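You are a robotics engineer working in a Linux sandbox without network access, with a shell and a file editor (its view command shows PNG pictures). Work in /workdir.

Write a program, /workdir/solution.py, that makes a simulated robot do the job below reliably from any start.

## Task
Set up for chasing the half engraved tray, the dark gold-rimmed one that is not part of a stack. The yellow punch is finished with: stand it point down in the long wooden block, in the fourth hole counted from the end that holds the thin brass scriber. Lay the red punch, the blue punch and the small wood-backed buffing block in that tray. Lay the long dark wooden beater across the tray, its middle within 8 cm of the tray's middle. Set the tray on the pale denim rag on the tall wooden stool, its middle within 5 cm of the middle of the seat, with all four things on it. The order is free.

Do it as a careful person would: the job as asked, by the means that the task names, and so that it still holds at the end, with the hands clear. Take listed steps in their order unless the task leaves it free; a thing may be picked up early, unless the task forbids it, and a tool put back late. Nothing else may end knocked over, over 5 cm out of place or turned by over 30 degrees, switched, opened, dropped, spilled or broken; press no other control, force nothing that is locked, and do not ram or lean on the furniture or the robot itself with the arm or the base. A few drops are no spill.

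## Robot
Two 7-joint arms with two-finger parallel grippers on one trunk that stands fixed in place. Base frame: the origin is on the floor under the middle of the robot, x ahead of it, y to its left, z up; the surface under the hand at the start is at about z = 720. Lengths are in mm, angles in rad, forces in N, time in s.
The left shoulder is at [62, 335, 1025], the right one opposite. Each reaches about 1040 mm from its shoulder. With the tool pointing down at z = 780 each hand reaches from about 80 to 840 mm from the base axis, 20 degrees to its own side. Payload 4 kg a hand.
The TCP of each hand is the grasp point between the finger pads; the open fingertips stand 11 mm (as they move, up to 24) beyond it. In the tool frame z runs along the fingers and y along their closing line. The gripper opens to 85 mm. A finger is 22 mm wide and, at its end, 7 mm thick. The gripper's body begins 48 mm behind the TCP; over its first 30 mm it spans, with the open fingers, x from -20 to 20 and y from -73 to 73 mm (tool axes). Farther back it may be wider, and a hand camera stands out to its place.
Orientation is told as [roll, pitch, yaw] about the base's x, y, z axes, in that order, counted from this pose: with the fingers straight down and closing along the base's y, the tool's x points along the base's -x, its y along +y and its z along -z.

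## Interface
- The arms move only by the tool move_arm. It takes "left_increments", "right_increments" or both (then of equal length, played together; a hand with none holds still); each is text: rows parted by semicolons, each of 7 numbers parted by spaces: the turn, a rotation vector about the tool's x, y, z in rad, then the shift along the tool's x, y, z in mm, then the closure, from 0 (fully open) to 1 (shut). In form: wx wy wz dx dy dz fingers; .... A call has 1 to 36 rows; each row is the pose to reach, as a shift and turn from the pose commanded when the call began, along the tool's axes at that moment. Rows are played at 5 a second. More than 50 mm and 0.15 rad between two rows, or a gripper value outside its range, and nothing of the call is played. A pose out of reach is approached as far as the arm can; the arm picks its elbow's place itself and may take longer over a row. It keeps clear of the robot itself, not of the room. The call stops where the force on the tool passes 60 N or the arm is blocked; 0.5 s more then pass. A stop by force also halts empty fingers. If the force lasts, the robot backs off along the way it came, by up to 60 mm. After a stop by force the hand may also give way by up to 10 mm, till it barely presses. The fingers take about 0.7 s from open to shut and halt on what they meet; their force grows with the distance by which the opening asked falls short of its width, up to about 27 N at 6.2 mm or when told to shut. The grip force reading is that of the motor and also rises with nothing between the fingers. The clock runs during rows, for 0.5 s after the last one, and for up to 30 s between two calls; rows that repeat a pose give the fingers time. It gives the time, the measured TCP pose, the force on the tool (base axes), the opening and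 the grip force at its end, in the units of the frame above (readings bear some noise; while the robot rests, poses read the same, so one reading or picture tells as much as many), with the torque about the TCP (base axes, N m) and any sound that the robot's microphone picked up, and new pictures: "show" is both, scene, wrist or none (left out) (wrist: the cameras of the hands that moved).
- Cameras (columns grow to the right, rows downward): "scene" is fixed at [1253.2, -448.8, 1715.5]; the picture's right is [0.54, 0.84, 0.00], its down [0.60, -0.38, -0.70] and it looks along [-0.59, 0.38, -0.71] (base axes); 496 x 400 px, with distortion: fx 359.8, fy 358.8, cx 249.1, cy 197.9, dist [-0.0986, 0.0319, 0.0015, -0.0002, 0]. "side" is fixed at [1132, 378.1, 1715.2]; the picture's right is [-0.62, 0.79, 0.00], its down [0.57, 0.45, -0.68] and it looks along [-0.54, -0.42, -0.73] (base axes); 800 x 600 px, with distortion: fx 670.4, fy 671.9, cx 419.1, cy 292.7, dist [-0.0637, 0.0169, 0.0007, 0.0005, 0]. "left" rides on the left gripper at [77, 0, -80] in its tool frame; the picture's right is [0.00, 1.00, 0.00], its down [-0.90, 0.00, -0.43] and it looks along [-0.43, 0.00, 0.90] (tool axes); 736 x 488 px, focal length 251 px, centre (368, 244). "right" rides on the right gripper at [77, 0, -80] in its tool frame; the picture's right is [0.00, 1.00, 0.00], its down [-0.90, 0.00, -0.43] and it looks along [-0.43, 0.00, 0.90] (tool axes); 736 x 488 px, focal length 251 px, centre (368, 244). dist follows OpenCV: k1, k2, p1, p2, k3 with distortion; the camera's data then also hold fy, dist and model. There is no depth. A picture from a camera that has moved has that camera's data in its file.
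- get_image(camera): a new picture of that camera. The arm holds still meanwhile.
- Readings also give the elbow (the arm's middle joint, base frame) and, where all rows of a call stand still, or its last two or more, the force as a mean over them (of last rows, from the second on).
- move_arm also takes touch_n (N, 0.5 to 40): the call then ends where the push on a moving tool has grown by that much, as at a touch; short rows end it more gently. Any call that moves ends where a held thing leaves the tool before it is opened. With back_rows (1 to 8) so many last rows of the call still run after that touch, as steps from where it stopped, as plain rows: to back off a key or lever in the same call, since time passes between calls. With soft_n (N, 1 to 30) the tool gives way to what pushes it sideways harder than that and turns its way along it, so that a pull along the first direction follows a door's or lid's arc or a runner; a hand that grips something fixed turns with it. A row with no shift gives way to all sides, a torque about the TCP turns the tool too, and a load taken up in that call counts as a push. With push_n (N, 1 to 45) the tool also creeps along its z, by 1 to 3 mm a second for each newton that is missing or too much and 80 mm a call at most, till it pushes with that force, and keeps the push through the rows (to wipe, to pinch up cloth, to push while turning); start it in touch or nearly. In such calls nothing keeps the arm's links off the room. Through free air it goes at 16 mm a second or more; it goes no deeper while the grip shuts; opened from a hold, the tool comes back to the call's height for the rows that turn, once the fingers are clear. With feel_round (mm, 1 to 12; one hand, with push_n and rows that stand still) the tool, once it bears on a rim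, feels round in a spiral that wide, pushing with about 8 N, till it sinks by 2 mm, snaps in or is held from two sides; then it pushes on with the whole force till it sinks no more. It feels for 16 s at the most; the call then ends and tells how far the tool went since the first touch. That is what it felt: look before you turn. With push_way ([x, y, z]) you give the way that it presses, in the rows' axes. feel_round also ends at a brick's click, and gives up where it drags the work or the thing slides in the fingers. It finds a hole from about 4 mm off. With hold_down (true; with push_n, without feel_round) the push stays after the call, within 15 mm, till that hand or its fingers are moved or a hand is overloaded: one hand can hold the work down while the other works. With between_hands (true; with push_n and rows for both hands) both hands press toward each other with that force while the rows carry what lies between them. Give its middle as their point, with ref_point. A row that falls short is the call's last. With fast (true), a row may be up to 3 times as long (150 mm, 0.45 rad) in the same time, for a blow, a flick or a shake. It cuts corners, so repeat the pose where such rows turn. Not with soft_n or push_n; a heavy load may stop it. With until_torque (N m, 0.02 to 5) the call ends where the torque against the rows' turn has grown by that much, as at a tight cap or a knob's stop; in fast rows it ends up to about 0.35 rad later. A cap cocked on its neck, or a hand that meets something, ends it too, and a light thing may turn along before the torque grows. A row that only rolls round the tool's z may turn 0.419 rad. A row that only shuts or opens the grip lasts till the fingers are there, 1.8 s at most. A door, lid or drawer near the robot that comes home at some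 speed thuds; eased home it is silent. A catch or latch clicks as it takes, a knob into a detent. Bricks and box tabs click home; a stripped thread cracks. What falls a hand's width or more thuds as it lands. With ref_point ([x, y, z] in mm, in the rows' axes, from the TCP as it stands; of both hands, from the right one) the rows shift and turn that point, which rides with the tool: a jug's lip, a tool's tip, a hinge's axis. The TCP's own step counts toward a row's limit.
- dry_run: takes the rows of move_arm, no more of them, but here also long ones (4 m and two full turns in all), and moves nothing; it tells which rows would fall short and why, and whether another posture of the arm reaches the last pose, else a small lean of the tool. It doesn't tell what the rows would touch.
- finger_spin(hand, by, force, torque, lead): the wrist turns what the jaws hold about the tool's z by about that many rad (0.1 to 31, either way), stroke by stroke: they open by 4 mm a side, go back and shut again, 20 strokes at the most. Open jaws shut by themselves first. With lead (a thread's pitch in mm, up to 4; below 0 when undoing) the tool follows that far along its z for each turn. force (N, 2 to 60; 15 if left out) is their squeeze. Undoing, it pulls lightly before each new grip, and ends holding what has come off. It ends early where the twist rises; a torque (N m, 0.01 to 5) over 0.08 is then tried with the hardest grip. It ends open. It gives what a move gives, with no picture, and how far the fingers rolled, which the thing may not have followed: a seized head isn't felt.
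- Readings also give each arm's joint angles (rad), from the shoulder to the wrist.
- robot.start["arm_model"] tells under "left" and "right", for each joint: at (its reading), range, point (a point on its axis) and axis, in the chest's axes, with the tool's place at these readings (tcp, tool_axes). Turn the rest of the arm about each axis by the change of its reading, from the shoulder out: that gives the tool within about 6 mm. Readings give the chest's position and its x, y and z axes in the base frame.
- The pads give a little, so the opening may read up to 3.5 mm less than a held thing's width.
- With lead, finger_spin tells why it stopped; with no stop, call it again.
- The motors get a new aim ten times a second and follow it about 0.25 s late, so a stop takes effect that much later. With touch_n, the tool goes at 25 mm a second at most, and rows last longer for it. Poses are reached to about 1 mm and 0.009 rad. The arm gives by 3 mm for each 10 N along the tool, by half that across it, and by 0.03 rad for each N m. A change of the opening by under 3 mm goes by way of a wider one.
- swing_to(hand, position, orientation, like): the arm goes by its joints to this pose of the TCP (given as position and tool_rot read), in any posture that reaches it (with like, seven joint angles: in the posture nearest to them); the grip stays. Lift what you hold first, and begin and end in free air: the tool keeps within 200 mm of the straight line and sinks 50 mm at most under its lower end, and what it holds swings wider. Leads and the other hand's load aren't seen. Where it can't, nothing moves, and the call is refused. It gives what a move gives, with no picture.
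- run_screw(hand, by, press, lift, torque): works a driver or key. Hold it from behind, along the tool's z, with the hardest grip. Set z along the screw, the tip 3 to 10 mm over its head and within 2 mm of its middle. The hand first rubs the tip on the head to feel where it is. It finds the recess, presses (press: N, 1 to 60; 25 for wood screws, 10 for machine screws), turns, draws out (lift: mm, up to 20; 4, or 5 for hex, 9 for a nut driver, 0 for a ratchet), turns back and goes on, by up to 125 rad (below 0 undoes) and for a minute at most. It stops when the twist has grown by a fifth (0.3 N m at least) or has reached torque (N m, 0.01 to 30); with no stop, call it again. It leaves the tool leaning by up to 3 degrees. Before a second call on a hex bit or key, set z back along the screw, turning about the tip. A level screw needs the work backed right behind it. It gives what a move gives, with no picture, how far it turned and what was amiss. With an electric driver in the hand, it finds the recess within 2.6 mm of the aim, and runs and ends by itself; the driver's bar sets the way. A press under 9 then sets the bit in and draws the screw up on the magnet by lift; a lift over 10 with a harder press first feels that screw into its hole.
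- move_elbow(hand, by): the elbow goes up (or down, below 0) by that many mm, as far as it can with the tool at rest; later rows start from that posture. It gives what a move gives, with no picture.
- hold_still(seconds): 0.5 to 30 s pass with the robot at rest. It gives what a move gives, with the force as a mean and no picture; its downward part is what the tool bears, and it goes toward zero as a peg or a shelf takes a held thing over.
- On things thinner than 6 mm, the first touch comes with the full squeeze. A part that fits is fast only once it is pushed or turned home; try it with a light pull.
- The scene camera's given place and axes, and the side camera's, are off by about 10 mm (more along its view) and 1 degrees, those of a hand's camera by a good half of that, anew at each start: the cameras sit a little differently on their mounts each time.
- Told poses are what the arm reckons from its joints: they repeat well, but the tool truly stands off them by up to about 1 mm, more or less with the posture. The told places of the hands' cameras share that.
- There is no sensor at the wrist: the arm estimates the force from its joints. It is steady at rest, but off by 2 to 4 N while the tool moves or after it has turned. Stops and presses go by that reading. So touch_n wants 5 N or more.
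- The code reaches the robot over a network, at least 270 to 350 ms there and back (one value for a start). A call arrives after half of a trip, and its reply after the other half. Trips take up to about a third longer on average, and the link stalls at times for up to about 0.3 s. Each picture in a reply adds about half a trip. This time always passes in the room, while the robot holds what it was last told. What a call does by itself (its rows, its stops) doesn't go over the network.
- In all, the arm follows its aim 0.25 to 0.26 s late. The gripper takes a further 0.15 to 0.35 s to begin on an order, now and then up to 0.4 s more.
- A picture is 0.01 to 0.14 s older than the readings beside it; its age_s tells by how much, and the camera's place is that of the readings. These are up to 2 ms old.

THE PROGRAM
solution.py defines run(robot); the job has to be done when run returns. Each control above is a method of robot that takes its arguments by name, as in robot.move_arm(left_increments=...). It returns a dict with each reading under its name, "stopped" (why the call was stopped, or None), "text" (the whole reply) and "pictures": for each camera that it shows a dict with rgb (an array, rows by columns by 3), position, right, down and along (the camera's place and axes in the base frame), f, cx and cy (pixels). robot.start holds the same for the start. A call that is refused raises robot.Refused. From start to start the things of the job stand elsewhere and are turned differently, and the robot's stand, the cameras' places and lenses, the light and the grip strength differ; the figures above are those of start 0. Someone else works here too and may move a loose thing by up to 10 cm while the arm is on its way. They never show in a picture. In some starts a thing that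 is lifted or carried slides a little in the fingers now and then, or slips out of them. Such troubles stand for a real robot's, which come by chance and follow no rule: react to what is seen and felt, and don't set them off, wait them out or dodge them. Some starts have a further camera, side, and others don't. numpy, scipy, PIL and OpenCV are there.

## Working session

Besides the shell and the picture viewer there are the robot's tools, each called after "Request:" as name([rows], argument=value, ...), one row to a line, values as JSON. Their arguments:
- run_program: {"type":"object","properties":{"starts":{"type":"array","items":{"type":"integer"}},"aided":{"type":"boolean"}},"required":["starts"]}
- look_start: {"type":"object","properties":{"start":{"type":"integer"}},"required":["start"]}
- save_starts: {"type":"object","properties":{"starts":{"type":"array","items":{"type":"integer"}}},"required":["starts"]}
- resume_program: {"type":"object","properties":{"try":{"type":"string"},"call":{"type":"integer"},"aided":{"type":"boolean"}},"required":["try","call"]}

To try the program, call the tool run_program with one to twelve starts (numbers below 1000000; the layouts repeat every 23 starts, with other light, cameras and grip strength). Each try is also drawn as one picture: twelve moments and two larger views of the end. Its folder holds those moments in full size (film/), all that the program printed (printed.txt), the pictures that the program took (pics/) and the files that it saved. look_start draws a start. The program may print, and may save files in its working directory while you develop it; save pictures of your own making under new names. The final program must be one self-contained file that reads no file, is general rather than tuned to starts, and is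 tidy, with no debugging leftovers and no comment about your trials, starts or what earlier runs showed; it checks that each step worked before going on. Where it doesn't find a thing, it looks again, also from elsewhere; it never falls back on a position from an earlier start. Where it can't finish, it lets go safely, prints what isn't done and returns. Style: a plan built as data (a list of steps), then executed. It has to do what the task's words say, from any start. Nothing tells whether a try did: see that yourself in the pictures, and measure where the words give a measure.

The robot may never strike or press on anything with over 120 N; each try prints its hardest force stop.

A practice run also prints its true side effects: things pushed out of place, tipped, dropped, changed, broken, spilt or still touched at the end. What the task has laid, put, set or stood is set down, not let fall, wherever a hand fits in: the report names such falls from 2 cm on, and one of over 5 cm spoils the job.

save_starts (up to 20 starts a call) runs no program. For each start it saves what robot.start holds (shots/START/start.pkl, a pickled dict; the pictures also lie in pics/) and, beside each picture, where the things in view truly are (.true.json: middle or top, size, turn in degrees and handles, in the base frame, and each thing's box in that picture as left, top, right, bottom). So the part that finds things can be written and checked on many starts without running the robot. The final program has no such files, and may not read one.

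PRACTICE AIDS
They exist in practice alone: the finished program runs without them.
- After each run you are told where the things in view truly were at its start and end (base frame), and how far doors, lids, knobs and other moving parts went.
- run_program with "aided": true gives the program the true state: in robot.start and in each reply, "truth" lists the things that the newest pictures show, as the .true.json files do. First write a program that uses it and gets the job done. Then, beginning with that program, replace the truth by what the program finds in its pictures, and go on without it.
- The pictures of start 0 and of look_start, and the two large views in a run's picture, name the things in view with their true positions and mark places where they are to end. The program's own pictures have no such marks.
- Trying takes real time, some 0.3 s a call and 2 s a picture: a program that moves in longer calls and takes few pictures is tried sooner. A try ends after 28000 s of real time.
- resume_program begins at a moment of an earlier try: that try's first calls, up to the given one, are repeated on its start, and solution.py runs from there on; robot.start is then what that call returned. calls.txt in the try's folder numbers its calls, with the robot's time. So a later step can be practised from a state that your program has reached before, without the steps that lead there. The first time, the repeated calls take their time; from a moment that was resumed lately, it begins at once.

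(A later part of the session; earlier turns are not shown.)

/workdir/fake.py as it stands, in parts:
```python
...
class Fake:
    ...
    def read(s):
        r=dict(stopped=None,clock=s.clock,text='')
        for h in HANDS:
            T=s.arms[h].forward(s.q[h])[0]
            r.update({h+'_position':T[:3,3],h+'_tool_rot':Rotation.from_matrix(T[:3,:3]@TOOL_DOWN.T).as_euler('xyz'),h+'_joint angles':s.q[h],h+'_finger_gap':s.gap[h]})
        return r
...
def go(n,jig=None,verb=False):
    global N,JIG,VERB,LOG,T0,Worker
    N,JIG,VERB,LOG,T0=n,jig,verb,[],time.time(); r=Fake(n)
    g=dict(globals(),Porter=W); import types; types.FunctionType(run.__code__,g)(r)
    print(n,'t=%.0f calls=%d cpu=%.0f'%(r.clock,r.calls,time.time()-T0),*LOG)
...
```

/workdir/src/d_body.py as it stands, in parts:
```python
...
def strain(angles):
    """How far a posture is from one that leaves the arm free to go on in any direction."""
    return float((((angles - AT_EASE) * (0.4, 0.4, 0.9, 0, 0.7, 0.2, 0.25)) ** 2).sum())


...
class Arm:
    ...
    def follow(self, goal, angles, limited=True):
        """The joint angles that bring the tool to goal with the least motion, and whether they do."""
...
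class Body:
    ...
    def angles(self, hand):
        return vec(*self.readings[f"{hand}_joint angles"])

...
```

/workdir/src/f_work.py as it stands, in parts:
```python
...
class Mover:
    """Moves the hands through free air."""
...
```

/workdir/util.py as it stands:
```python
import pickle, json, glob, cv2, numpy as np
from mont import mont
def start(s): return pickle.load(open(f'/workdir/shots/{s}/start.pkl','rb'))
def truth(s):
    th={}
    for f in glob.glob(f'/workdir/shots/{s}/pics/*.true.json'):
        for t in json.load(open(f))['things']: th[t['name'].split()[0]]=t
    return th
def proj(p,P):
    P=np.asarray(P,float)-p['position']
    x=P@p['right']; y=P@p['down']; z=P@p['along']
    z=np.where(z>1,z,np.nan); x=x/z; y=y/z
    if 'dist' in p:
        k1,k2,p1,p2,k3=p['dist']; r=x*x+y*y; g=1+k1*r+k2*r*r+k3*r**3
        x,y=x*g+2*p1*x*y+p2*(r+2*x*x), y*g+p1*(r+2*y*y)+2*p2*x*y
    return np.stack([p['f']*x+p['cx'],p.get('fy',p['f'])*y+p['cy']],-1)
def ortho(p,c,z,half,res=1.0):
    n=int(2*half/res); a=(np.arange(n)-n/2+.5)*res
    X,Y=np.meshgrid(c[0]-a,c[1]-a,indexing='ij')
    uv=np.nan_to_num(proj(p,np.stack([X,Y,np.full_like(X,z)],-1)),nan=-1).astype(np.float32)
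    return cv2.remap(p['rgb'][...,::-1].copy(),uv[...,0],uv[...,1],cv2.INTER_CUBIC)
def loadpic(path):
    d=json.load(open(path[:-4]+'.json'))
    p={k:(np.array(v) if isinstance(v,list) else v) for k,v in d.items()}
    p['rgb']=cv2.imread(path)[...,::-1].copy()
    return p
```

```bash
cd /workdir; cat > t44.py <<'E'
import sys; sys.argv=sys.argv[:1]+sys.argv[1:]
exec(open('fake.py').read().split("if __name__")[0])
_t=Mover.travel
def travel(s,paths):
    for h,p in paths.items():
        q=s.body.angles(h); a=s.body.arms[h]; qs=[q]
        for T in p: q,_=a.follow(T,q); qs.append(q)
        qs=np.array(qs); lim=((qs[1:]<=a.limits[:,0]+1e-3)|(qs[1:]>=a.limits[:,1]-1e-3)).sum(axis=0)
        print(' ',h[0],sys._getframe(2).f_code.co_name,len(p),p[-1][:3,3].round(),q,'strain %.1f step %.2f'%(strain(q),np.abs(np.diff(qs,axis=0)).max()),lim if lim.any() else '')
    _t(s,paths)
Mover.travel=travel
for n in sys.argv[1:]: go(int(n))
E
python t44.py 6 3
```

```text
  r view_from 15 [ 380. -420. 1130.] [-0.13  0.15  0.5   1.5  -0.35  1.72  2.19] strain 0.7 step 0.06 
  l view_from 15 [ 400.  230. 1200.] [ 0.31  0.06  0.36  1.36 -0.38  1.73  1.57] strain 0.5 step 0.08 
  l view_from 14 [ 540.  300. 1300.] [ 0.27 -0.16  0.25  1.54 -0.12  0.9   0.2 ] strain 0.2 step 0.11 
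  l view_from 9 [ 600.   40. 1300.] [ 0.82  0.41 -0.04  0.88  0.79  1.43 -1.06] strain 0.5 step 0.16 
  l view_from 5 [ 708.  206. 1289.] [ 0.03  0.21 -0.19  1.32  0.07  0.61 -0.04] strain 0.1 step 0.35 
  l view_from 13 [464. 279. 926.] [-0.56  0.34 -0.46  2.04 -0.42  0.68  1.51] strain 0.5 step 0.19 
  l park 13 [ 350.  430. 1100.] [-0.56 -0.01 -0.22  1.69 -0.    1.46  0.34] strain 0.2 step 0.11 
  r bring 24 [434. 268. 901.] [ 1.24  0.8   0.08  1.87 -0.61 -0.68  0.24] strain 0.5 step 0.11 
  r put 59 [ 453. -138.  863.] [ 0.51  0.42 -0.21  2.18  1.12  0.45  1.35] strain 0.8 step 0.16 
  r park 27 [ 350. -430. 1100.] [ 0.05 -0.02  0.38  1.71  0.01  1.46  0.33] strain 0.2 step 0.05 
  l view_from 15 [ 449. -114.  932.] [ 0.45  0.59 -0.61  1.66  0.62  0.61 -0.5 ] strain 0.5 step 0.09 
  l park 15 [ 350.  430. 1100.] [-0.64 -0.01 -0.3   1.69 -0.    1.46  0.34] strain 0.3 step 0.10 
  r bring 28 [421. -50. 892.] [ 0.57  0.43 -0.32  1.96  0.63  0.66  1.81] strain 0.5 step 0.06 
  r put 61 [461. 263. 901.] [ 1.14  0.99 -0.3   1.63 -1.11 -1.19  0.63] strain 1.0 step 0.09 
  r park 29 [ 350. -430. 1100.] [ 1.43 -0.45  1.24  1.73 -2.72 -1.57  2.91] strain 6.1 step 0.45 [0 0 0 0 4 0 5]
Setback: a move was refused: long row.
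  r park 4 [ 350. -430. 1100.] [ 1.36 -0.37  1.27  1.73 -2.79 -1.53  3.02] strain 6.3 step 0.06 [0 0 0 0 1 0 4]
  l view_from 17 [413. 187. 942.] [ 0.67  0.53 -0.45  2.    1.    1.34 -2.6 ] strain 1.2 step 0.20 
  l bring 15 [292. 170. 882.] [-0.13  0.33 -0.9   2.24  0.39  0.73 -1.03] strain 0.8 step 0.16 
  l put 15 [475. -98. 866.] [ 0.48  0.94 -0.71  1.16  0.59  1.24 -1.06] strain 0.7 step 0.12 
  l view_from 24 [452. -74. 932.] [ 0.43  0.51 -0.52  1.76  0.52  0.54 -0.43] strain 0.4 step 0.19 
  l bring 13 [277. 278. 880.] [-0.15  0.31 -0.41  2.21  0.09  0.91 -0.26] strain 0.2 step 0.07 
  l put 22 [488.  23. 865.] [ 0.43  0.64 -0.08  1.63 -0.27  0.8  -1.77] strain 0.3 step 0.10 
  l view_from 25 [461.  41. 943.] [ 0.48  0.3  -0.17  1.97  0.11  0.43 -0.08] strain 0.1 step 0.12 
  l park 11 [ 350.  430. 1100.] [-0.07 -0.02  0.26  1.71  0.01  1.46  0.33] strain 0.2 step 0.10 
  r bring 13 [ 754. -295.  883.] [-0.2   1.02 -0.28  0.82 -0.1   1.21  1.27] strain 0.2 step 0.08 
  r put 23 [476. -50. 901.] [ 1.11  0.5   0.52  1.84  0.01  0.61 -0.79] strain 0.5 step 0.19 
  r park 13 [ 350. -430. 1100.] [ 0.54 -0.05  0.84  1.72  0.04  1.46  0.3 ] strain 0.7 step 0.11 
  l view_from 12 [ 456.  -28. 1052.] [ 0.5   0.27 -0.29  1.63  0.12  0.82 -0.09] strain 0.1 step 0.06 
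  l bring 19 [397. 125. 969.] [-1.06  0.89 -1.5   2.32  0.26  0.22  2.35] strain 2.4 step 0.18 
  r bring 11 [ 454. -238.  965.] [ 0.16  0.45  0.83  2.41 -1.49  1.37  1.51] strain 1.8 step 0.17 
  l bring 52 [ 810.  306. 1141.] [-0.47  1.11 -1.33  0.41  0.37  1.42  2.61] strain 2.0 step 0.14 
  r bring 52 [ 882.   20. 1141.] [ 0.4   0.98  0.69  0.56 -1.39  0.99 -0.16] strain 1.4 step 0.13 
  r park 17 [ 350. -430. 1100.] [ 0.68 -0.06  0.97  1.72  0.05  1.46  0.28] strain 1.0 step 0.14 
  l view_from 27 [ 708.  206. 1310.] [-0.26  0.26 -0.62  1.23  0.32  0.7  -0.2 ] strain 0.4 step 0.15 
  l park 12 [ 350.  430. 1100.] [-0.78 -0.   -0.44  1.69 -0.    1.46  0.34] strain 0.4 step 0.08 
Done.
6 t=299 calls=98 cpu=14 blue r az42/l64 >-6 yell r az-0/l18 >20 LIMIT LIMIT REFUSED sw sw sw red  l az-0/l0 >-6 buff l az177/l15 >-96 beat r az68/l20 >-6 [2s d=0 side118/sk-10/sw12/out side-90/sk-30/sw6/out]
  r view_from 15 [ 380. -420. 1130.] [-0.15  0.15  0.48  1.5  -0.35  1.71  2.19] strain 0.7 step 0.05 
  l view_from 15 [ 400.  230. 1200.] [ 0.35  0.06  0.41  1.37 -0.38  1.73  1.57] strain 0.5 step 0.08 
  l view_from 14 [ 540.  300. 1300.] [ 0.31 -0.16  0.28  1.54 -0.1   0.9   0.19] strain 0.2 step 0.11 
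  l view_from 9 [ 600.   40. 1300.] [ 0.84  0.41 -0.01  0.88  0.77  1.42 -1.05] strain 0.5 step 0.15 
  l view_from 6 [ 758.  205. 1289.] [ 0.02  0.34 -0.23  1.15  0.15  0.66 -0.08] strain 0.1 step 0.25 
  l view_from 13 [513. 279. 926.] [-0.65  0.48 -0.67  1.89 -0.16  0.67  1.23] strain 0.5 step 0.15 
  l park 11 [ 350.  430. 1100.] [-0.69 -0.   -0.35  1.69 -0.    1.46  0.34] strain 0.3 step 0.09 
  r bring 24 [481. 271. 901.] [ 1.25  0.84  0.2   1.78 -0.6  -0.58  0.18] strain 0.5 step 0.12 
  r put 28 [ 539. -141.  863.] [ 0.57  1.05  0.74  1.01 -0.67  1.75 -0.02] strain 0.8 step 0.16 
  r park 11 [ 350. -430. 1100.] [ 0.81 -0.08  1.08  1.72  0.07  1.46  0.26] strain 1.2 step 0.18 
  l view_from 15 [ 498. -116.  932.] [ 0.4   0.67 -0.66  1.54  0.68  0.69 -0.51] strain 0.6 step 0.10 
  l park 15 [ 350.  430. 1100.] [-0.78 -0.   -0.44  1.69 -0.    1.46  0.34] strain 0.4 step 0.11 
  r bring 28 [471. -50. 892.] [ 0.29  0.56 -0.63  1.83  0.82  0.79  1.75] strain 0.9 step 0.05 
  r put 58 [513. 258. 901.] [ 0.81  0.99 -0.46  1.77 -0.62 -1.07  0.59] strain 0.6 step 0.10 
  r park 25 [ 350. -430. 1100.] [ 1.42 -0.43  1.25  1.73 -2.73 -1.56  2.93] strain 6.2 step 0.30 [0 0 0 0 3 0 3]
  l view_from 13 [446. 335. 942.] [-0.83  0.28 -0.24  2.41 -1.4   0.74  2.49] strain 1.5 step 0.26 
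  l bring 14 [342. 170. 882.] [ 0.53  0.28  0.02  2.14 -0.01  0.72 -0.5 ] strain 0.1 step 0.23 
  l put 15 [525. -98. 866.] [ 0.75  0.92  0.01  0.98 -0.01  1.24 -0.64] strain 0.1 step 0.14 
  l view_from 8 [501. -75. 932.] [ 0.64  0.53 -0.15  1.65  0.15  0.54 -0.11] strain 0.1 step 0.12 
  l bring 16 [362. 267. 885.] [-0.41  0.35 -0.76  2.16  0.35  0.75  1.86] strain 0.8 step 0.13 
  l put 31 [537.  22. 869.] [ 0.55  0.77 -0.03  1.3   0.03  1.07 -0.5 ] strain 0.1 step 0.09 
  l view_from 7 [509.  40. 943.] [ 0.45  0.39 -0.17  1.85  0.14  0.48 -0.11] strain 0.1 step 0.10 
  l park 12 [ 350.  430. 1100.] [-0.12 -0.02  0.21  1.7   0.    1.46  0.33] strain 0.2 step 0.09 
  r bring 24 [ 545. -393.  883.] [ 0.1   0.6   0.37  1.61 -0.25  0.97 -2.53] strain 0.6 step 0.13 
  r put 34 [530. -50. 898.] [ 0.32  0.73 -0.39  1.34  0.28  1.13 -0.84] strain 0.2 step 0.06 
  r park 12 [ 350. -430. 1100.] [-0.58 -0.01 -0.24  1.69 -0.    1.46  0.34] strain 0.2 step 0.13 
  l view_from 13 [ 505.  -29. 1052.] [ 0.47  0.36 -0.29  1.51  0.15  0.85 -0.11] strain 0.1 step 0.06 
  l bring 19 [456. 128. 969.] [-0.95  0.67 -1.3   2.35  0.75 -0.1   1.87] strain 2.0 step 0.14 
  r bring 12 [ 491. -236.  965.] [-0.69  0.42 -0.38  2.34 -1.59  0.79  1.45] strain 1.6 step 0.25 
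  l bring 52 [ 879.  314. 1141.] [-0.45  1.15 -1.5   0.47  0.68  1.15  2.58] strain 2.6 step 0.12 
  r bring 52 [ 921.   21. 1141.] [ 0.27  1.   -0.02  0.49 -0.55  0.65 -0.46] strain 0.2 step 0.14 
  r park 18 [ 350. -430. 1100.] [-0.27 -0.01  0.07  1.7   0.    1.46  0.34] strain 0.1 step 0.14 
  l view_from 28 [ 758.  205. 1310.] [-0.3   0.44 -0.85  1.06  0.63  0.8  -0.34] strain 0.8 step 0.13 
  l park 13 [ 350.  430. 1100.] [-1.21  0.01 -0.87  1.68  0.01  1.46  0.34] strain 1.0 step 0.09 
Done.
3 t=289 calls=96 cpu=21 blue r az39/l64 >175 sw yell r az-0/l18 >35 LIMIT sw sw sw red  l az-0/l0 >-5 buff l az-140/l0 >-5 beat r az-165/l0 >-5 [3s d=0 side110/sk10/sw12/in side-94/sk-30/sw12/out]
```

```bash
cd /workdir; ls; wc -l src/*.py; grep -n "def go" -A70 src/f_work.py
```

```text
cal.pkl
dev.py
e1.py
e10.py
e11.py
e12.py
e13.py
e2.py
e3.py
e4.py
e5.py
e6.py
e7.py
e8.py
e9.py
ed.py
ev.py
ex.py
fake.py
fall.sh
lg.py
log.py
log.txt
mk.sh
mkres.py
mont.py
mv.py
pics
rec.pkl
rp.py
rs.py
runs
sab.py
shots
sol_033.py
solution.py
src
src_v1
src_v2
src_v3
src_v4
src_v5
start0
t1.py
t10.py
t11.py
t12.py
t13.py
t14.py
t15.py
t16.py
t17.py
t18.py
t19.py
t2.py
t20.py
t21.py
t22.py
t23.py
t24.py
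t25.py
t26.py
t27.py
t28.py
t29.py
t3.py
t30.py
t31.py
t32.py
t33.py
t34.py
t35.py
t36.py
t37.py
t38.py
t39.py
t4.py
t40.py
t41.py
t42.py
t43.py
t44.py
t5.py
t6.py
t7.py
t8.py
t9.py
tab.py
tr.py
util.py
v
x1.py
x2.py
x3.py
xl.py
xlib.py
  127 src/a_geo.py
  173 src/b_view.py
  482 src/c_find.py
  323 src/d_body.py
  201 src/e_goals.py
  754 src/f_work.py
 2060 total
106:    def go(self, hand, goals):
107-        """Takes the empty hand to the first of the goals that it can get to. False if there is none."""
108-        planner, start = self.planner(hand), self.body.tool(hand)
109-        clear = (T for T in goals if planner.arm.spans(T) and planner.room(T[None], hand_spheres(OPEN)) > 25)
110-        for goal in itertools.islice(clear, 12):
111-            for route in planner.routes(start, goal, self.body.angles(hand)):
112-                self.travel({hand: route.path})
113-                return True
114-        return False
115-
116-    def park(self, hand):
117-        """Takes an empty hand out of the way."""
118-        if hand in self.body.loads:
119-            return
120-        if np.linalg.norm(self.body.tool(hand)[:3, 3] - PARKED[hand]) > 90:
121-            goals = [pose(PARKED[hand] + rise * UP, leaning(yaw, 0)) for yaw in fanned(0, 60, 3) for rise in (0, 80)]
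122-            if not self.go(hand, goals):
123-                raise Setback(f"the {hand} hand finds no free way back")
124-        with contextlib.suppress(Setback):
125-            self.unwind(hand)
126-
127-    def unwind(self, hand):
128-        """Undoes the twist that many moves add up to in a parked arm, if there is room for that."""
129-        arm, angles = self.body.arms[hand], self.body.angles(hand)
130-        if strain(angles) > 1:
131-            postures = np.linspace(angles, arm.follow(pose(PARKED[hand], leaning(0, 0)), AT_EASE)[0], 19)
132-            path = np.array([arm.forward(posture)[0] for posture in postures])
133-            if self.planner(hand).room(path, hand_spheres(OPEN)) > 25:
134-                stride = 6 if np.ptp(path[:, :3, 3], axis=0).max() > 100 else 18
135-                for posture in postures[stride::stride]:
136-                    self.body.swing(hand, posture)
137-
138-    def free_hands(self, place):
139-        """The empty hands, the one on that place's side first."""
140-        return [hand for hand in (HANDS if place[1] > -200 else HANDS[::-1]) if hand not in self.body.loads]
141-
142-
143-class Looker(Mover):
144-    """Keeps the scene up to date."""
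145-
146-    def view_from(self, hand, goals):
147-        """A view from the first of the tool poses that the hand can get to, or None."""
148-        self.body.openings[hand] = OPEN
149-        return self.body.view(hand) if self.go(hand, goals) else None
150-
151-    def outlooks(self, poses):
152-        """Views from those of the poses that a free hand can get to."""
153-        for hand, place, yaw, lean in poses:
154-            if hand not in self.body.loads:
155-                if flat_distance(place, self.body.tool(other(hand))[:3, 3]) < 300:
156-                    self.park(other(hand))
157-                view = self.view_from(hand, [pose(vec(*place) + rise * UP, leaning(yaw, lean)) for rise in (0, 60)])
158-                if view:
159-                    yield view
160-
161-    def look(self, place, distance, turned=0, leans=STEEP):
162-        """A view of a place from above, at the first of the tool's leans that a free hand can manage."""
163-        for hand in self.free_hands(place):
164-            self.park(other(hand))
165-            outward, goals = bearing(place - self.body.arms[hand].shoulder), []
166-            for lean, farther, yaw in itertools.product(leans, (0, 70), fanned(outward + turned, 30, 5)):
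167-                axes = leaning(yaw, lean)
168-                goals.append(pose(place - axes @ (CAMERA_PLACE + (distance + farther) * CAMERA_AXIS), axes))
169-            view = self.view_from(hand, goals)
170-            if view:
171-                return view
172-        raise Setback("no hand can get a view of the place")
173-
174-    def look_at(self, name, T, farther=0, turned=0):
175-        """A view of a thing that should be at the pose T. A standing punch hides its sleeve from straight above."""
176-        distance = 380 if name in (TRAY, BEATER) else 300
```

```bash
cd /workdir; cat src/d_body.py; sed -n 1,105p src/f_work.py
```

```text
# ------------------------------------------------------------------ the robot

HANDS = ("left", "right")
OPEN, SHUT = 85.0, 0.0
ROWS_PER_CALL = 24
TURN_PER_MM = 0.003     # a row may turn by this many rad for each mm of its pace

WRIST_BEHIND = 310.0    # from the TCP back to the wrist joint
JOINT_MARGINS = (0.12, 0.08, 0.12, 0.05, 0.12, 0.08, 0.12)
AT_EASE = vec(0, 0.7, 0, 1.7, 0, 0.5, 0)

ROBOT_FRAME = {
    "pole": post_distance(vec(60, 0), 35, lambda r: 1600),
    "crossbar": box_distance(pose((50, 0, 700)), (120, 450, 45)),
}


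class Setback(Exception):
    """Something did not go as meant. The step can be tried again after a new look."""


def strain(angles):
    """How far a posture is from one that leaves the arm free to go on in any direction."""
    return float((((angles - AT_EASE) * (0.4, 0.4, 0.9, 0, 0.7, 0.2, 0.25)) ** 2).sum())


def unlike(angles, others):
    return np.abs(angles - others).max() > 1


class Arm:
    """A model of one arm: what it reaches, and where its links go."""

    def __init__(self, start, hand):
        model, chest = start["arm_model"][hand], pose(start["chest position"], np.transpose(start["chest axes"]))
        self.zero, self.limits = vec(*model["at"]), np.array(model["range"]) + np.outer(JOINT_MARGINS, (1, -1))
        self.limits[3, 0] = 0.2    # the elbow is never quite straight
        self.points = carry(chest, model["point"])
        self.axes = np.array([unit(chest[:3, :3] @ axis) for axis in model["axis"]])
        self.tool = chest @ pose(model["tcp"], Rotation.from_matrix(np.transpose(model["tool_axes"])).as_matrix())
        self.shoulder = self.points[1]

    def forward(self, angles):
        """The tool's pose, and a point on each joint's axis with the axis itself."""
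        R, shift, points, axes = np.eye(3), np.zeros(3), [], []
        for point, axis, change in zip(self.points, self.axes, angles - self.zero):
            points.append(R @ point + shift)
            axes.append(R @ axis)
            R = R @ turn(axis * change)
            shift = points[-1] - R @ point
        return pose(shift, R) @ self.tool, np.array(points), np.array(axes)

    def follow(self, goal, angles, limited=True):
        """The joint angles that bring the tool to goal with the least motion, and whether they do."""
        low, high = np.minimum(self.limits[:, 0], angles), np.maximum(self.limits[:, 1], angles)
        for _ in range(12):
            T, points, axes = self.forward(angles)
            error = np.r_[(goal[:3, 3] - T[:3, 3]) / 300, turn_of(goal[:3, :3] @ T[:3, :3].T)]
            if error @ error < 0.004 ** 2:
                return angles, True
            J = np.vstack([np.cross(axes, T[:3, 3] - points).T / 300, axes.T])
            for _ in range(2):      # a joint that is at its limit leaves the work to the others
                change = J.T @ np.linalg.solve(J @ J.T + 0.002 * np.eye(6), error)
                stuck = np.where(change < 0, angles <= low, angles >= high)
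                if not (limited and stuck.any()):
                    break
                J[:, stuck] = 0
            angles = angles + change * 0.4 / max(np.abs(change).max(), 0.4)
            angles = np.clip(angles, low, high) if limited else angles
        return angles, False

    def after(self, path, angles):
        """The joint angles once the tool has followed the path as well as it can."""
        for T in path:
            angles, _ = self.follow(T, angles)
        return angles

    def wavers(self, path, first, last):
        """Whether the arm, which is to follow the path from its first joint angles to its last, would end quite
        otherwise if its elbow began a little aside. That happens close to a singular posture."""
        return any(unlike(self.after(path, first + (0, 0, nudge, 0, 0, 0, 0)), last) for nudge in (-0.3, 0.3))

    def spans(self, T):
        """Whether the wrist is neither too near the shoulder nor too far from it, at a pose or at each of many."""
        reach = np.linalg.norm(T[..., :3, 3] - WRIST_BEHIND * T[..., :3, 2] - self.shoulder, axis=-1)
        return (255 < reach) & (reach < 721)

    def postures(self, T, angles):
        """Joint angles within the limits that give the pose T, with the wrist bent one way or the other."""
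        if not self.spans(T):
            return []
        for goal in straight(self.forward(angles)[0], T, 130):
            angles, _ = self.follow(goal, angles, limited=False)
        flipped = angles * (1, 1, 1, 1, 1, -1, 1) + (0, 0, 0, 0, np.pi, 0, np.pi)
        guesses = np.clip(np.radians(wrapped(np.degrees([angles, flipped]))), *self.limits.T)
        return [angles for angles, reached in (self.follow(T, guess) for guess in guesses) if reached]

    def arc(self, A, B, first, last, pace):
        """The tool's path from A to B while the joints turn evenly from their first angles to their last."""
        corners = [A, *(self.forward(angles)[0] for angles in np.linspace(first, last, 14)[1:-1]), B]
        fine = np.concatenate([straight(a, b, pace / 6) for a, b in zip(corners, corners[1:])])
        return fine[(len(fine) - 1) % 6::6]

    def links(self, angles):
        """Spheres along the upper arm and the forearm."""
        shoulder, elbow, wrist = self.forward(angles)[1][[1, 3, 5]]
        return np.array(chain(shoulder, elbow, 7, 55) + chain(elbow, wrist, 6, 52)[1:])


def pieces(paths):
    """The hands' paths a call at a time, each time with what is left of them."""
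    for end in range(ROWS_PER_CALL, min(map(len, paths.values())) + ROWS_PER_CALL, ROWS_PER_CALL):
        yield ({hand: path[end - ROWS_PER_CALL:end] for hand, path in paths.items()},
               {hand: path[end:] for hand, path in paths.items()})


@dataclass
class Load:
    """What a hand holds."""
    grip: "Grip"
    origin: np.ndarray  # the pose it was taken from


class Body:
    """The robot's latest readings, and the calls that move it."""

    def __init__(self, robot):
        self.robot, self.readings = robot, robot.start
        self.arms = {hand: Arm(robot.start, hand) for hand in HANDS}
        self.cameras = {hand: Camera() for hand in HANDS}
        self.openings = dict.fromkeys(HANDS, OPEN)
        self.loads = {}

    def tool(self, hand):
        axes = Rotation.from_euler("xyz", self.readings[f"{hand}_tool_rot"]).as_matrix() @ TOOL_DOWN
        return pose(self.readings[f"{hand}_position"], axes)

    def angles(self, hand):
        return vec(*self.readings[f"{hand}_joint angles"])

    def gap(self, hand):
        return self.readings[f"{hand}_finger_gap"]

    def outline(self, hand):
        """The hand and its load as spheres in the tool frame."""
        return self.loads[hand].grip.holding() if hand in self.loads else hand_spheres(self.gap(hand))

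    def spheres(self, hand):
        return np.vstack([carry_spheres(self.tool(hand), self.outline(hand)), self.arms[hand].links(self.angles(hand))])

    def view(self, hand, picture=None):
        picture = picture or self.robot.get_image(camera=hand)["pictures"][hand]
        return View(picture, self.cameras[hand], np.vstack([self.spheres(h) for h in HANDS]))

    def call(self, control, **arguments):
        try:
            self.readings = control(**arguments)
        except self.robot.Refused as refusal:
            raise Setback(f"a move was refused: {refusal}")

    def rows(self, hand, path):
        closure = 1 - self.openings[hand] / OPEN
        return ";".join(" ".join(f"{v:.4f}" for v in (*turn_of(T[:3, :3]), *T[:3, 3], closure))
                        for T in inverse(self.tool(hand)) @ path)

    def play(self, paths, **options):
        """Moves each named hand through its poses, one a row. True if that was stopped on the way."""
        for parts, _ in pieces(paths):
            rows = {f"{hand}_increments": self.rows(hand, part) for hand, part in parts.items()}
            self.call(self.robot.move_arm, **rows, **options)
            for hand in parts:
                if hand in self.loads and not self.loads[hand].grip.fills(self.gap(hand)):
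                    raise Setback(f"the {self.loads[hand].grip.name} is no longer in the {hand} hand")
            if self.readings["stopped"]:
                return True
            for hand, part in parts.items():
                if not alike(self.tool(hand), part[-1], 22, 6):
                    raise Setback(f"the {hand} hand fell short of its aim")
        return False

    def line(self, hand, goal, pace, **options):
        """Moves the tool straight to goal, by pace mm a row; a second hand on the same load goes along.
        True if that was stopped on the way."""
        path, hands = straight(self.tool(hand), goal, pace), self.loads if hand in self.loads else [hand]
        return self.play({h: path @ inverse(self.tool(hand)) @ self.tool(h) for h in hands}, **options)

    def fingers(self, hand, opening):
        self.openings[hand] = opening
        self.play({hand: self.tool(hand)[None]})

    def swing(self, hand, angles):
        """Turns the arm's joints to these angles."""
        T = self.arms[hand].forward(angles)[0]
        self.call(self.robot.swing_to, hand=hand, position=T[:3, 3].tolist(), like=angles.tolist(),
                  orientation=Rotation.from_matrix(T[:3, :3] @ TOOL_DOWN).as_euler("xyz").tolist())
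        if self.readings["stopped"]:
            raise Setback(f"the {hand} hand was stopped on its way: {self.readings['stopped']}")


# ------------------------------------------------------------------ foreseeing motions

CLUTTER = 65.0      # the height of odds and ends on the table that the scene does not list
EMPTY_PACE, LADEN_PACE, TRAY_PACE = 40, 28, 18      # mm a row
RISES = (0, 70, 160, 280)
SIDESTEPS = ((0, 0), (70, 0), (0, -70), (0, 70), (-70, 0), (150, 0))


def alike(A, B, distance, degrees):
    return (np.linalg.norm(A[:3, 3] - B[:3, 3]) < distance
            and np.linalg.norm(turn_of(A[:3, :3].T @ B[:3, :3])) < np.radians(degrees))


def sweep(start, place, pace, tilt=(0, 0, 0), yaw=0.0):
    """Poses from start along a line to place, turning by the vector tilt and by yaw rad about the vertical."""
    way, angle = place - start[:3, 3], np.linalg.norm(tilt) + abs(yaw)
    count = int(max(np.linalg.norm(way), angle / TURN_PER_MM) / pace) + 1
    done = np.linspace(0, 1, count + 1)[1:, None]
    poses = np.tile(np.eye(4), (count, 1, 1))
    turns = Rotation.from_rotvec(done * yaw * UP) * Rotation.from_rotvec(done * tilt)
    poses[:, :3, :3] = turns.as_matrix() @ start[:3, :3]
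    poses[:, :3, 3] = start[:3, 3] + done * way
    return poses


def straight(A, B, pace):
    return sweep(A, B[:3, 3], pace, tilt=turn_of(B[:3, :3] @ A[:3, :3].T))


def swivels(A, B, pace):
    """The two straight paths from A to B that turn about the vertical, and tilt no more than they must."""
    whole = B[:3, :3] @ A[:3, :3].T
    yaw = np.arctan2(whole[1, 0] - whole[0, 1], whole[0, 0] + whole[1, 1])
    tilt = turn_of(turn(-yaw * UP) @ whole)
    return [sweep(A, B[:3, 3], pace, tilt, way) for way in (yaw, yaw - np.copysign(2 * np.pi, yaw))]


def detours(A, path, pace):
    """The path from A itself, then ever higher and wider variants of it."""
    yield path
    for aside, rise in itertools.product(SIDESTEPS, RISES):
        top, across = max(A[2, 3], path[-1, 2, 3]) + rise, path.copy()
        across[:, :2, 3], across[:, 2, 3] = path[:, :2, 3] + aside, top
        up, down = sweep(A, vec(*A[:2, 3] + aside, top), pace), sweep(across[-1], path[-1, :3, 3], pace)
        yield np.concatenate([up, across, down])


@dataclass
class Route:
    path: np.ndarray    # the tool's poses, one a row
    angles: np.ndarray  # the joints at its end

    def cost(self):
        return strain(self.angles) + 0.03 * len(self.path)


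class Planner:
    """Tries out one arm's motions among the obstacles, without moving."""

    def __init__(self, arm, obstacles):
        self.arm, self.obstacles = arm, obstacles

    def clearances(self, poses, outline):
        """For each obstacle, how near it comes at each pose to the spheres that ride with the tool."""
        centres = np.einsum("mij,nj->mni", poses[:, :3, :3], outline[:, :3]) + poses[:, None, :3, 3]
        return {name: (distance(centres) - outline[:, 3]).min(axis=1) for name, distance in self.obstacles.items()}

    def room(self, path, outline, touching=()):
        """The least clearance of the spheres along the path, but for obstacles that they only touch."""
        nearest = {name: near.min() for name, near in self.clearances(path, outline).items()}
        return min(near for name, near in nearest.items() if name not in touching or near < -4)

    def trace(self, path, angles):
        """The joint angles at the path's end, or None if the arm cannot follow it freely and surely."""
        postures, longest_step = [angles], 0.0
        for T in path:
            angles, reached = self.arm.follow(T, angles)
            longest_step = max(longest_step, np.abs(angles - postures[-1]).max())
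            if not reached or longest_step > 0.45:
                return None
            postures.append(angles)
        if not self.links_pass(postures) or longest_step > 0.15 and self.arm.wavers(path, postures[0], angles):
            return None
        return angles

    def links_pass(self, postures):
        """Whether the arm's links keep clear, or as clear as they begin, in each of the postures."""
        links = np.array([self.arm.links(angles)[2:] for angles in postures])
        for name, distance in self.obstacles.items():
            near = (distance(links[..., :3]) - links[..., 3]).min(axis=1)
            if near.min() < min(10 + CLUTTER * (name == "table"), near[0] - 5):
                return False
        return True

    def airy(self, A, path, outline, room):
        """Whether the path gains that much room as it leaves A, and keeps it until it nears its end."""
        poses = np.concatenate([A[None], path])
        gone = np.r_[0, np.cumsum(np.linalg.norm(np.diff(poses[:, :2, 3], axis=0), axis=1))]
        for name, near in self.clearances(poses, outline).items():
            ends = np.minimum(near[0] + 0.2 * gone, near[-1] + 0.2 * (gone[-1] - gone))
            if (near < np.minimum(ends - 2, room + CLUTTER * (name == "table"))).any():
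                return False
        return True

    def routes(self, A, B, angles, grip=None):
        """Free ways from A to B, with what the grip holds. The shortest that strains the arm least comes first."""
        postures = self.arm.postures(B, angles)
        if not postures:
            return []
        outline, pace = (grip.holding(), LADEN_PACE) if grip else (hand_spheres(OPEN), EMPTY_PACE)
        plain, arcs = swivels(A, B, pace), [self.arm.arc(A, B, angles, posture, pace) for posture in postures]
        choices = [plain[:1] + arcs] if grip is None else [plain, arcs] if grip.name in PUNCHES else [plain]
        for room, bases in itertools.product((30, 12), choices):
            routes = []
            for base in bases:
                free = (path for path in detours(A, base, pace)
                        if self.arm.spans(path[3:]).all() and self.airy(A, path, outline, room))
                traced = (Route(path, self.trace(path, angles)) for path in itertools.islice(free, 3))
                routes += itertools.islice((route for route in traced if route.angles is not None), 1)
            if routes:
                return sorted(routes, key=Route.cost)
        return []


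# ------------------------------------------------------------------ looking and handling

CAMERA_PLACE, CAMERA_AXIS = vec(77, 0, -80), unit(vec(-0.43, 0, 0.9))     # in the tool frame
TABLE_MIDDLE, TABLE_REACH = vec(560, 0, TABLE), vec(380, 750)
STEEP, SLANTED = (25, 42, 58), (48, 58, 0)     # leans of the tool; at 25 degrees the camera looks straight down
PARKED = {"left": vec(350, 430, 1100), "right": vec(350, -430, 1100)}

# Poses high above everything from which the bench is surveyed: hand, place, yaw and lean of the tool.
OUTLOOKS = [
    ("right", (380, -420, 1130), 90, 20),
    ("left", (400, 230, 1200), -90, 20),
    ("left", (540, 300, 1300), -10, 50),
    ("left", (600, 40, 1300), 15, 50),
]
FURTHER_OUTLOOKS = [
    ("left", (400, 420, 1250), 20, 30),
    ("left", (520, 480, 1320), 30, 55),
    ("right", (450, -560, 1200), -30, 25),
    ("right", (560, -250, 1320), 10, 55),
    ("right", (450, -100, 1200), 40, 25),
]

AMPLE_ROOM, LEAST_ROOM = 8.0, 1.5
LEAD_IN, HOVER, LIFT, TRAY_LIFT = 52.0, 85.0, 70.0, 32.0
TOUCH_N, GUARD_N, FIRM_N = 6, 9, 14


class Impasse(Setback):
    """There is no way to do a step as things stand."""


def entry(grasp):
    return grasp @ pose((0, 0, -LEAD_IN))


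def hover(grasp):
    return shifted(entry(grasp), HOVER * UP)


def over(grasp):
    """The poses above a grasp from which a load may be lowered to it."""
    return [shifted(grasp, height * UP) for height in (110, 60)]


def lookout(grasp):
    """A pose above a grasp of the tray, high enough for a picture of all of it."""
    return shifted(hover(grasp), 100 * UP)


def way_out(grasp):
    """The path of the open hand from a grasp to its hover."""
    return np.concatenate([grasp[None], straight(grasp, entry(grasp), 20), straight(entry(grasp), hover(grasp), 25)])


def close_by(grasp):
    """The part of that path on which the hand is among things, a little clear of the ground."""
    return way_out(shifted(grasp, 4 * UP))[:6]


def way_in(grasp):
    """The path of the open hand from its lookout to a grasp of the tray."""
    return np.concatenate([straight(lookout(grasp), hover(grasp), 40), way_out(grasp)[::-1]])


def other(hand):
    return HANDS[1 - HANDS.index(hand)]


def by_room(options, room_of):
    """The options with ample room in their own order, then the tight ones, the roomiest first."""
    tight = []
    for option in options:
        room = room_of(option)
        if room >= AMPLE_ROOM:
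            yield option
        elif room >= LEAST_ROOM:
            tight.append((room, option))
    yield from (option for _, option in sorted(tight, key=lambda pair: -pair[0]))


class Mover:
    """Moves the hands through free air."""

    def __init__(self, robot):
        self.body, self.scene = Body(robot), Scene()

    def planner(self, hand, without=(), alone=False):
        """A planner for the hand; alone, it counts on the other arm making way."""
        obstacles = {name: distance for name, distance in self.scene.obstacles().items() if name not in without}
        if not alone:
            obstacles["other arm"] = spheres_distance(self.body.spheres(other(hand)))
        return Planner(self.body.arms[hand], obstacles | ROBOT_FRAME)

    def travel(self, paths):
        """Plays the paths. An arm that bends otherwise than foreseen goes on only if it still can do so freely."""
        body = self.body
        for parts, rests in pieces(paths):
            foreseen = {hand: body.arms[hand].after(part, body.angles(hand)) for hand, part in parts.items()}
            if body.play(parts):
                raise Setback(f"a hand was stopped on its way: {body.readings['stopped']}")
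            for hand, rest in rests.items():
                angles = body.angles(hand)
                if unlike(angles, foreseen[hand]) and self.planner(hand, alone=True).trace(rest, angles) is None:
                    raise Setback(f"the {hand} arm cannot go on from the posture that it has taken")
```

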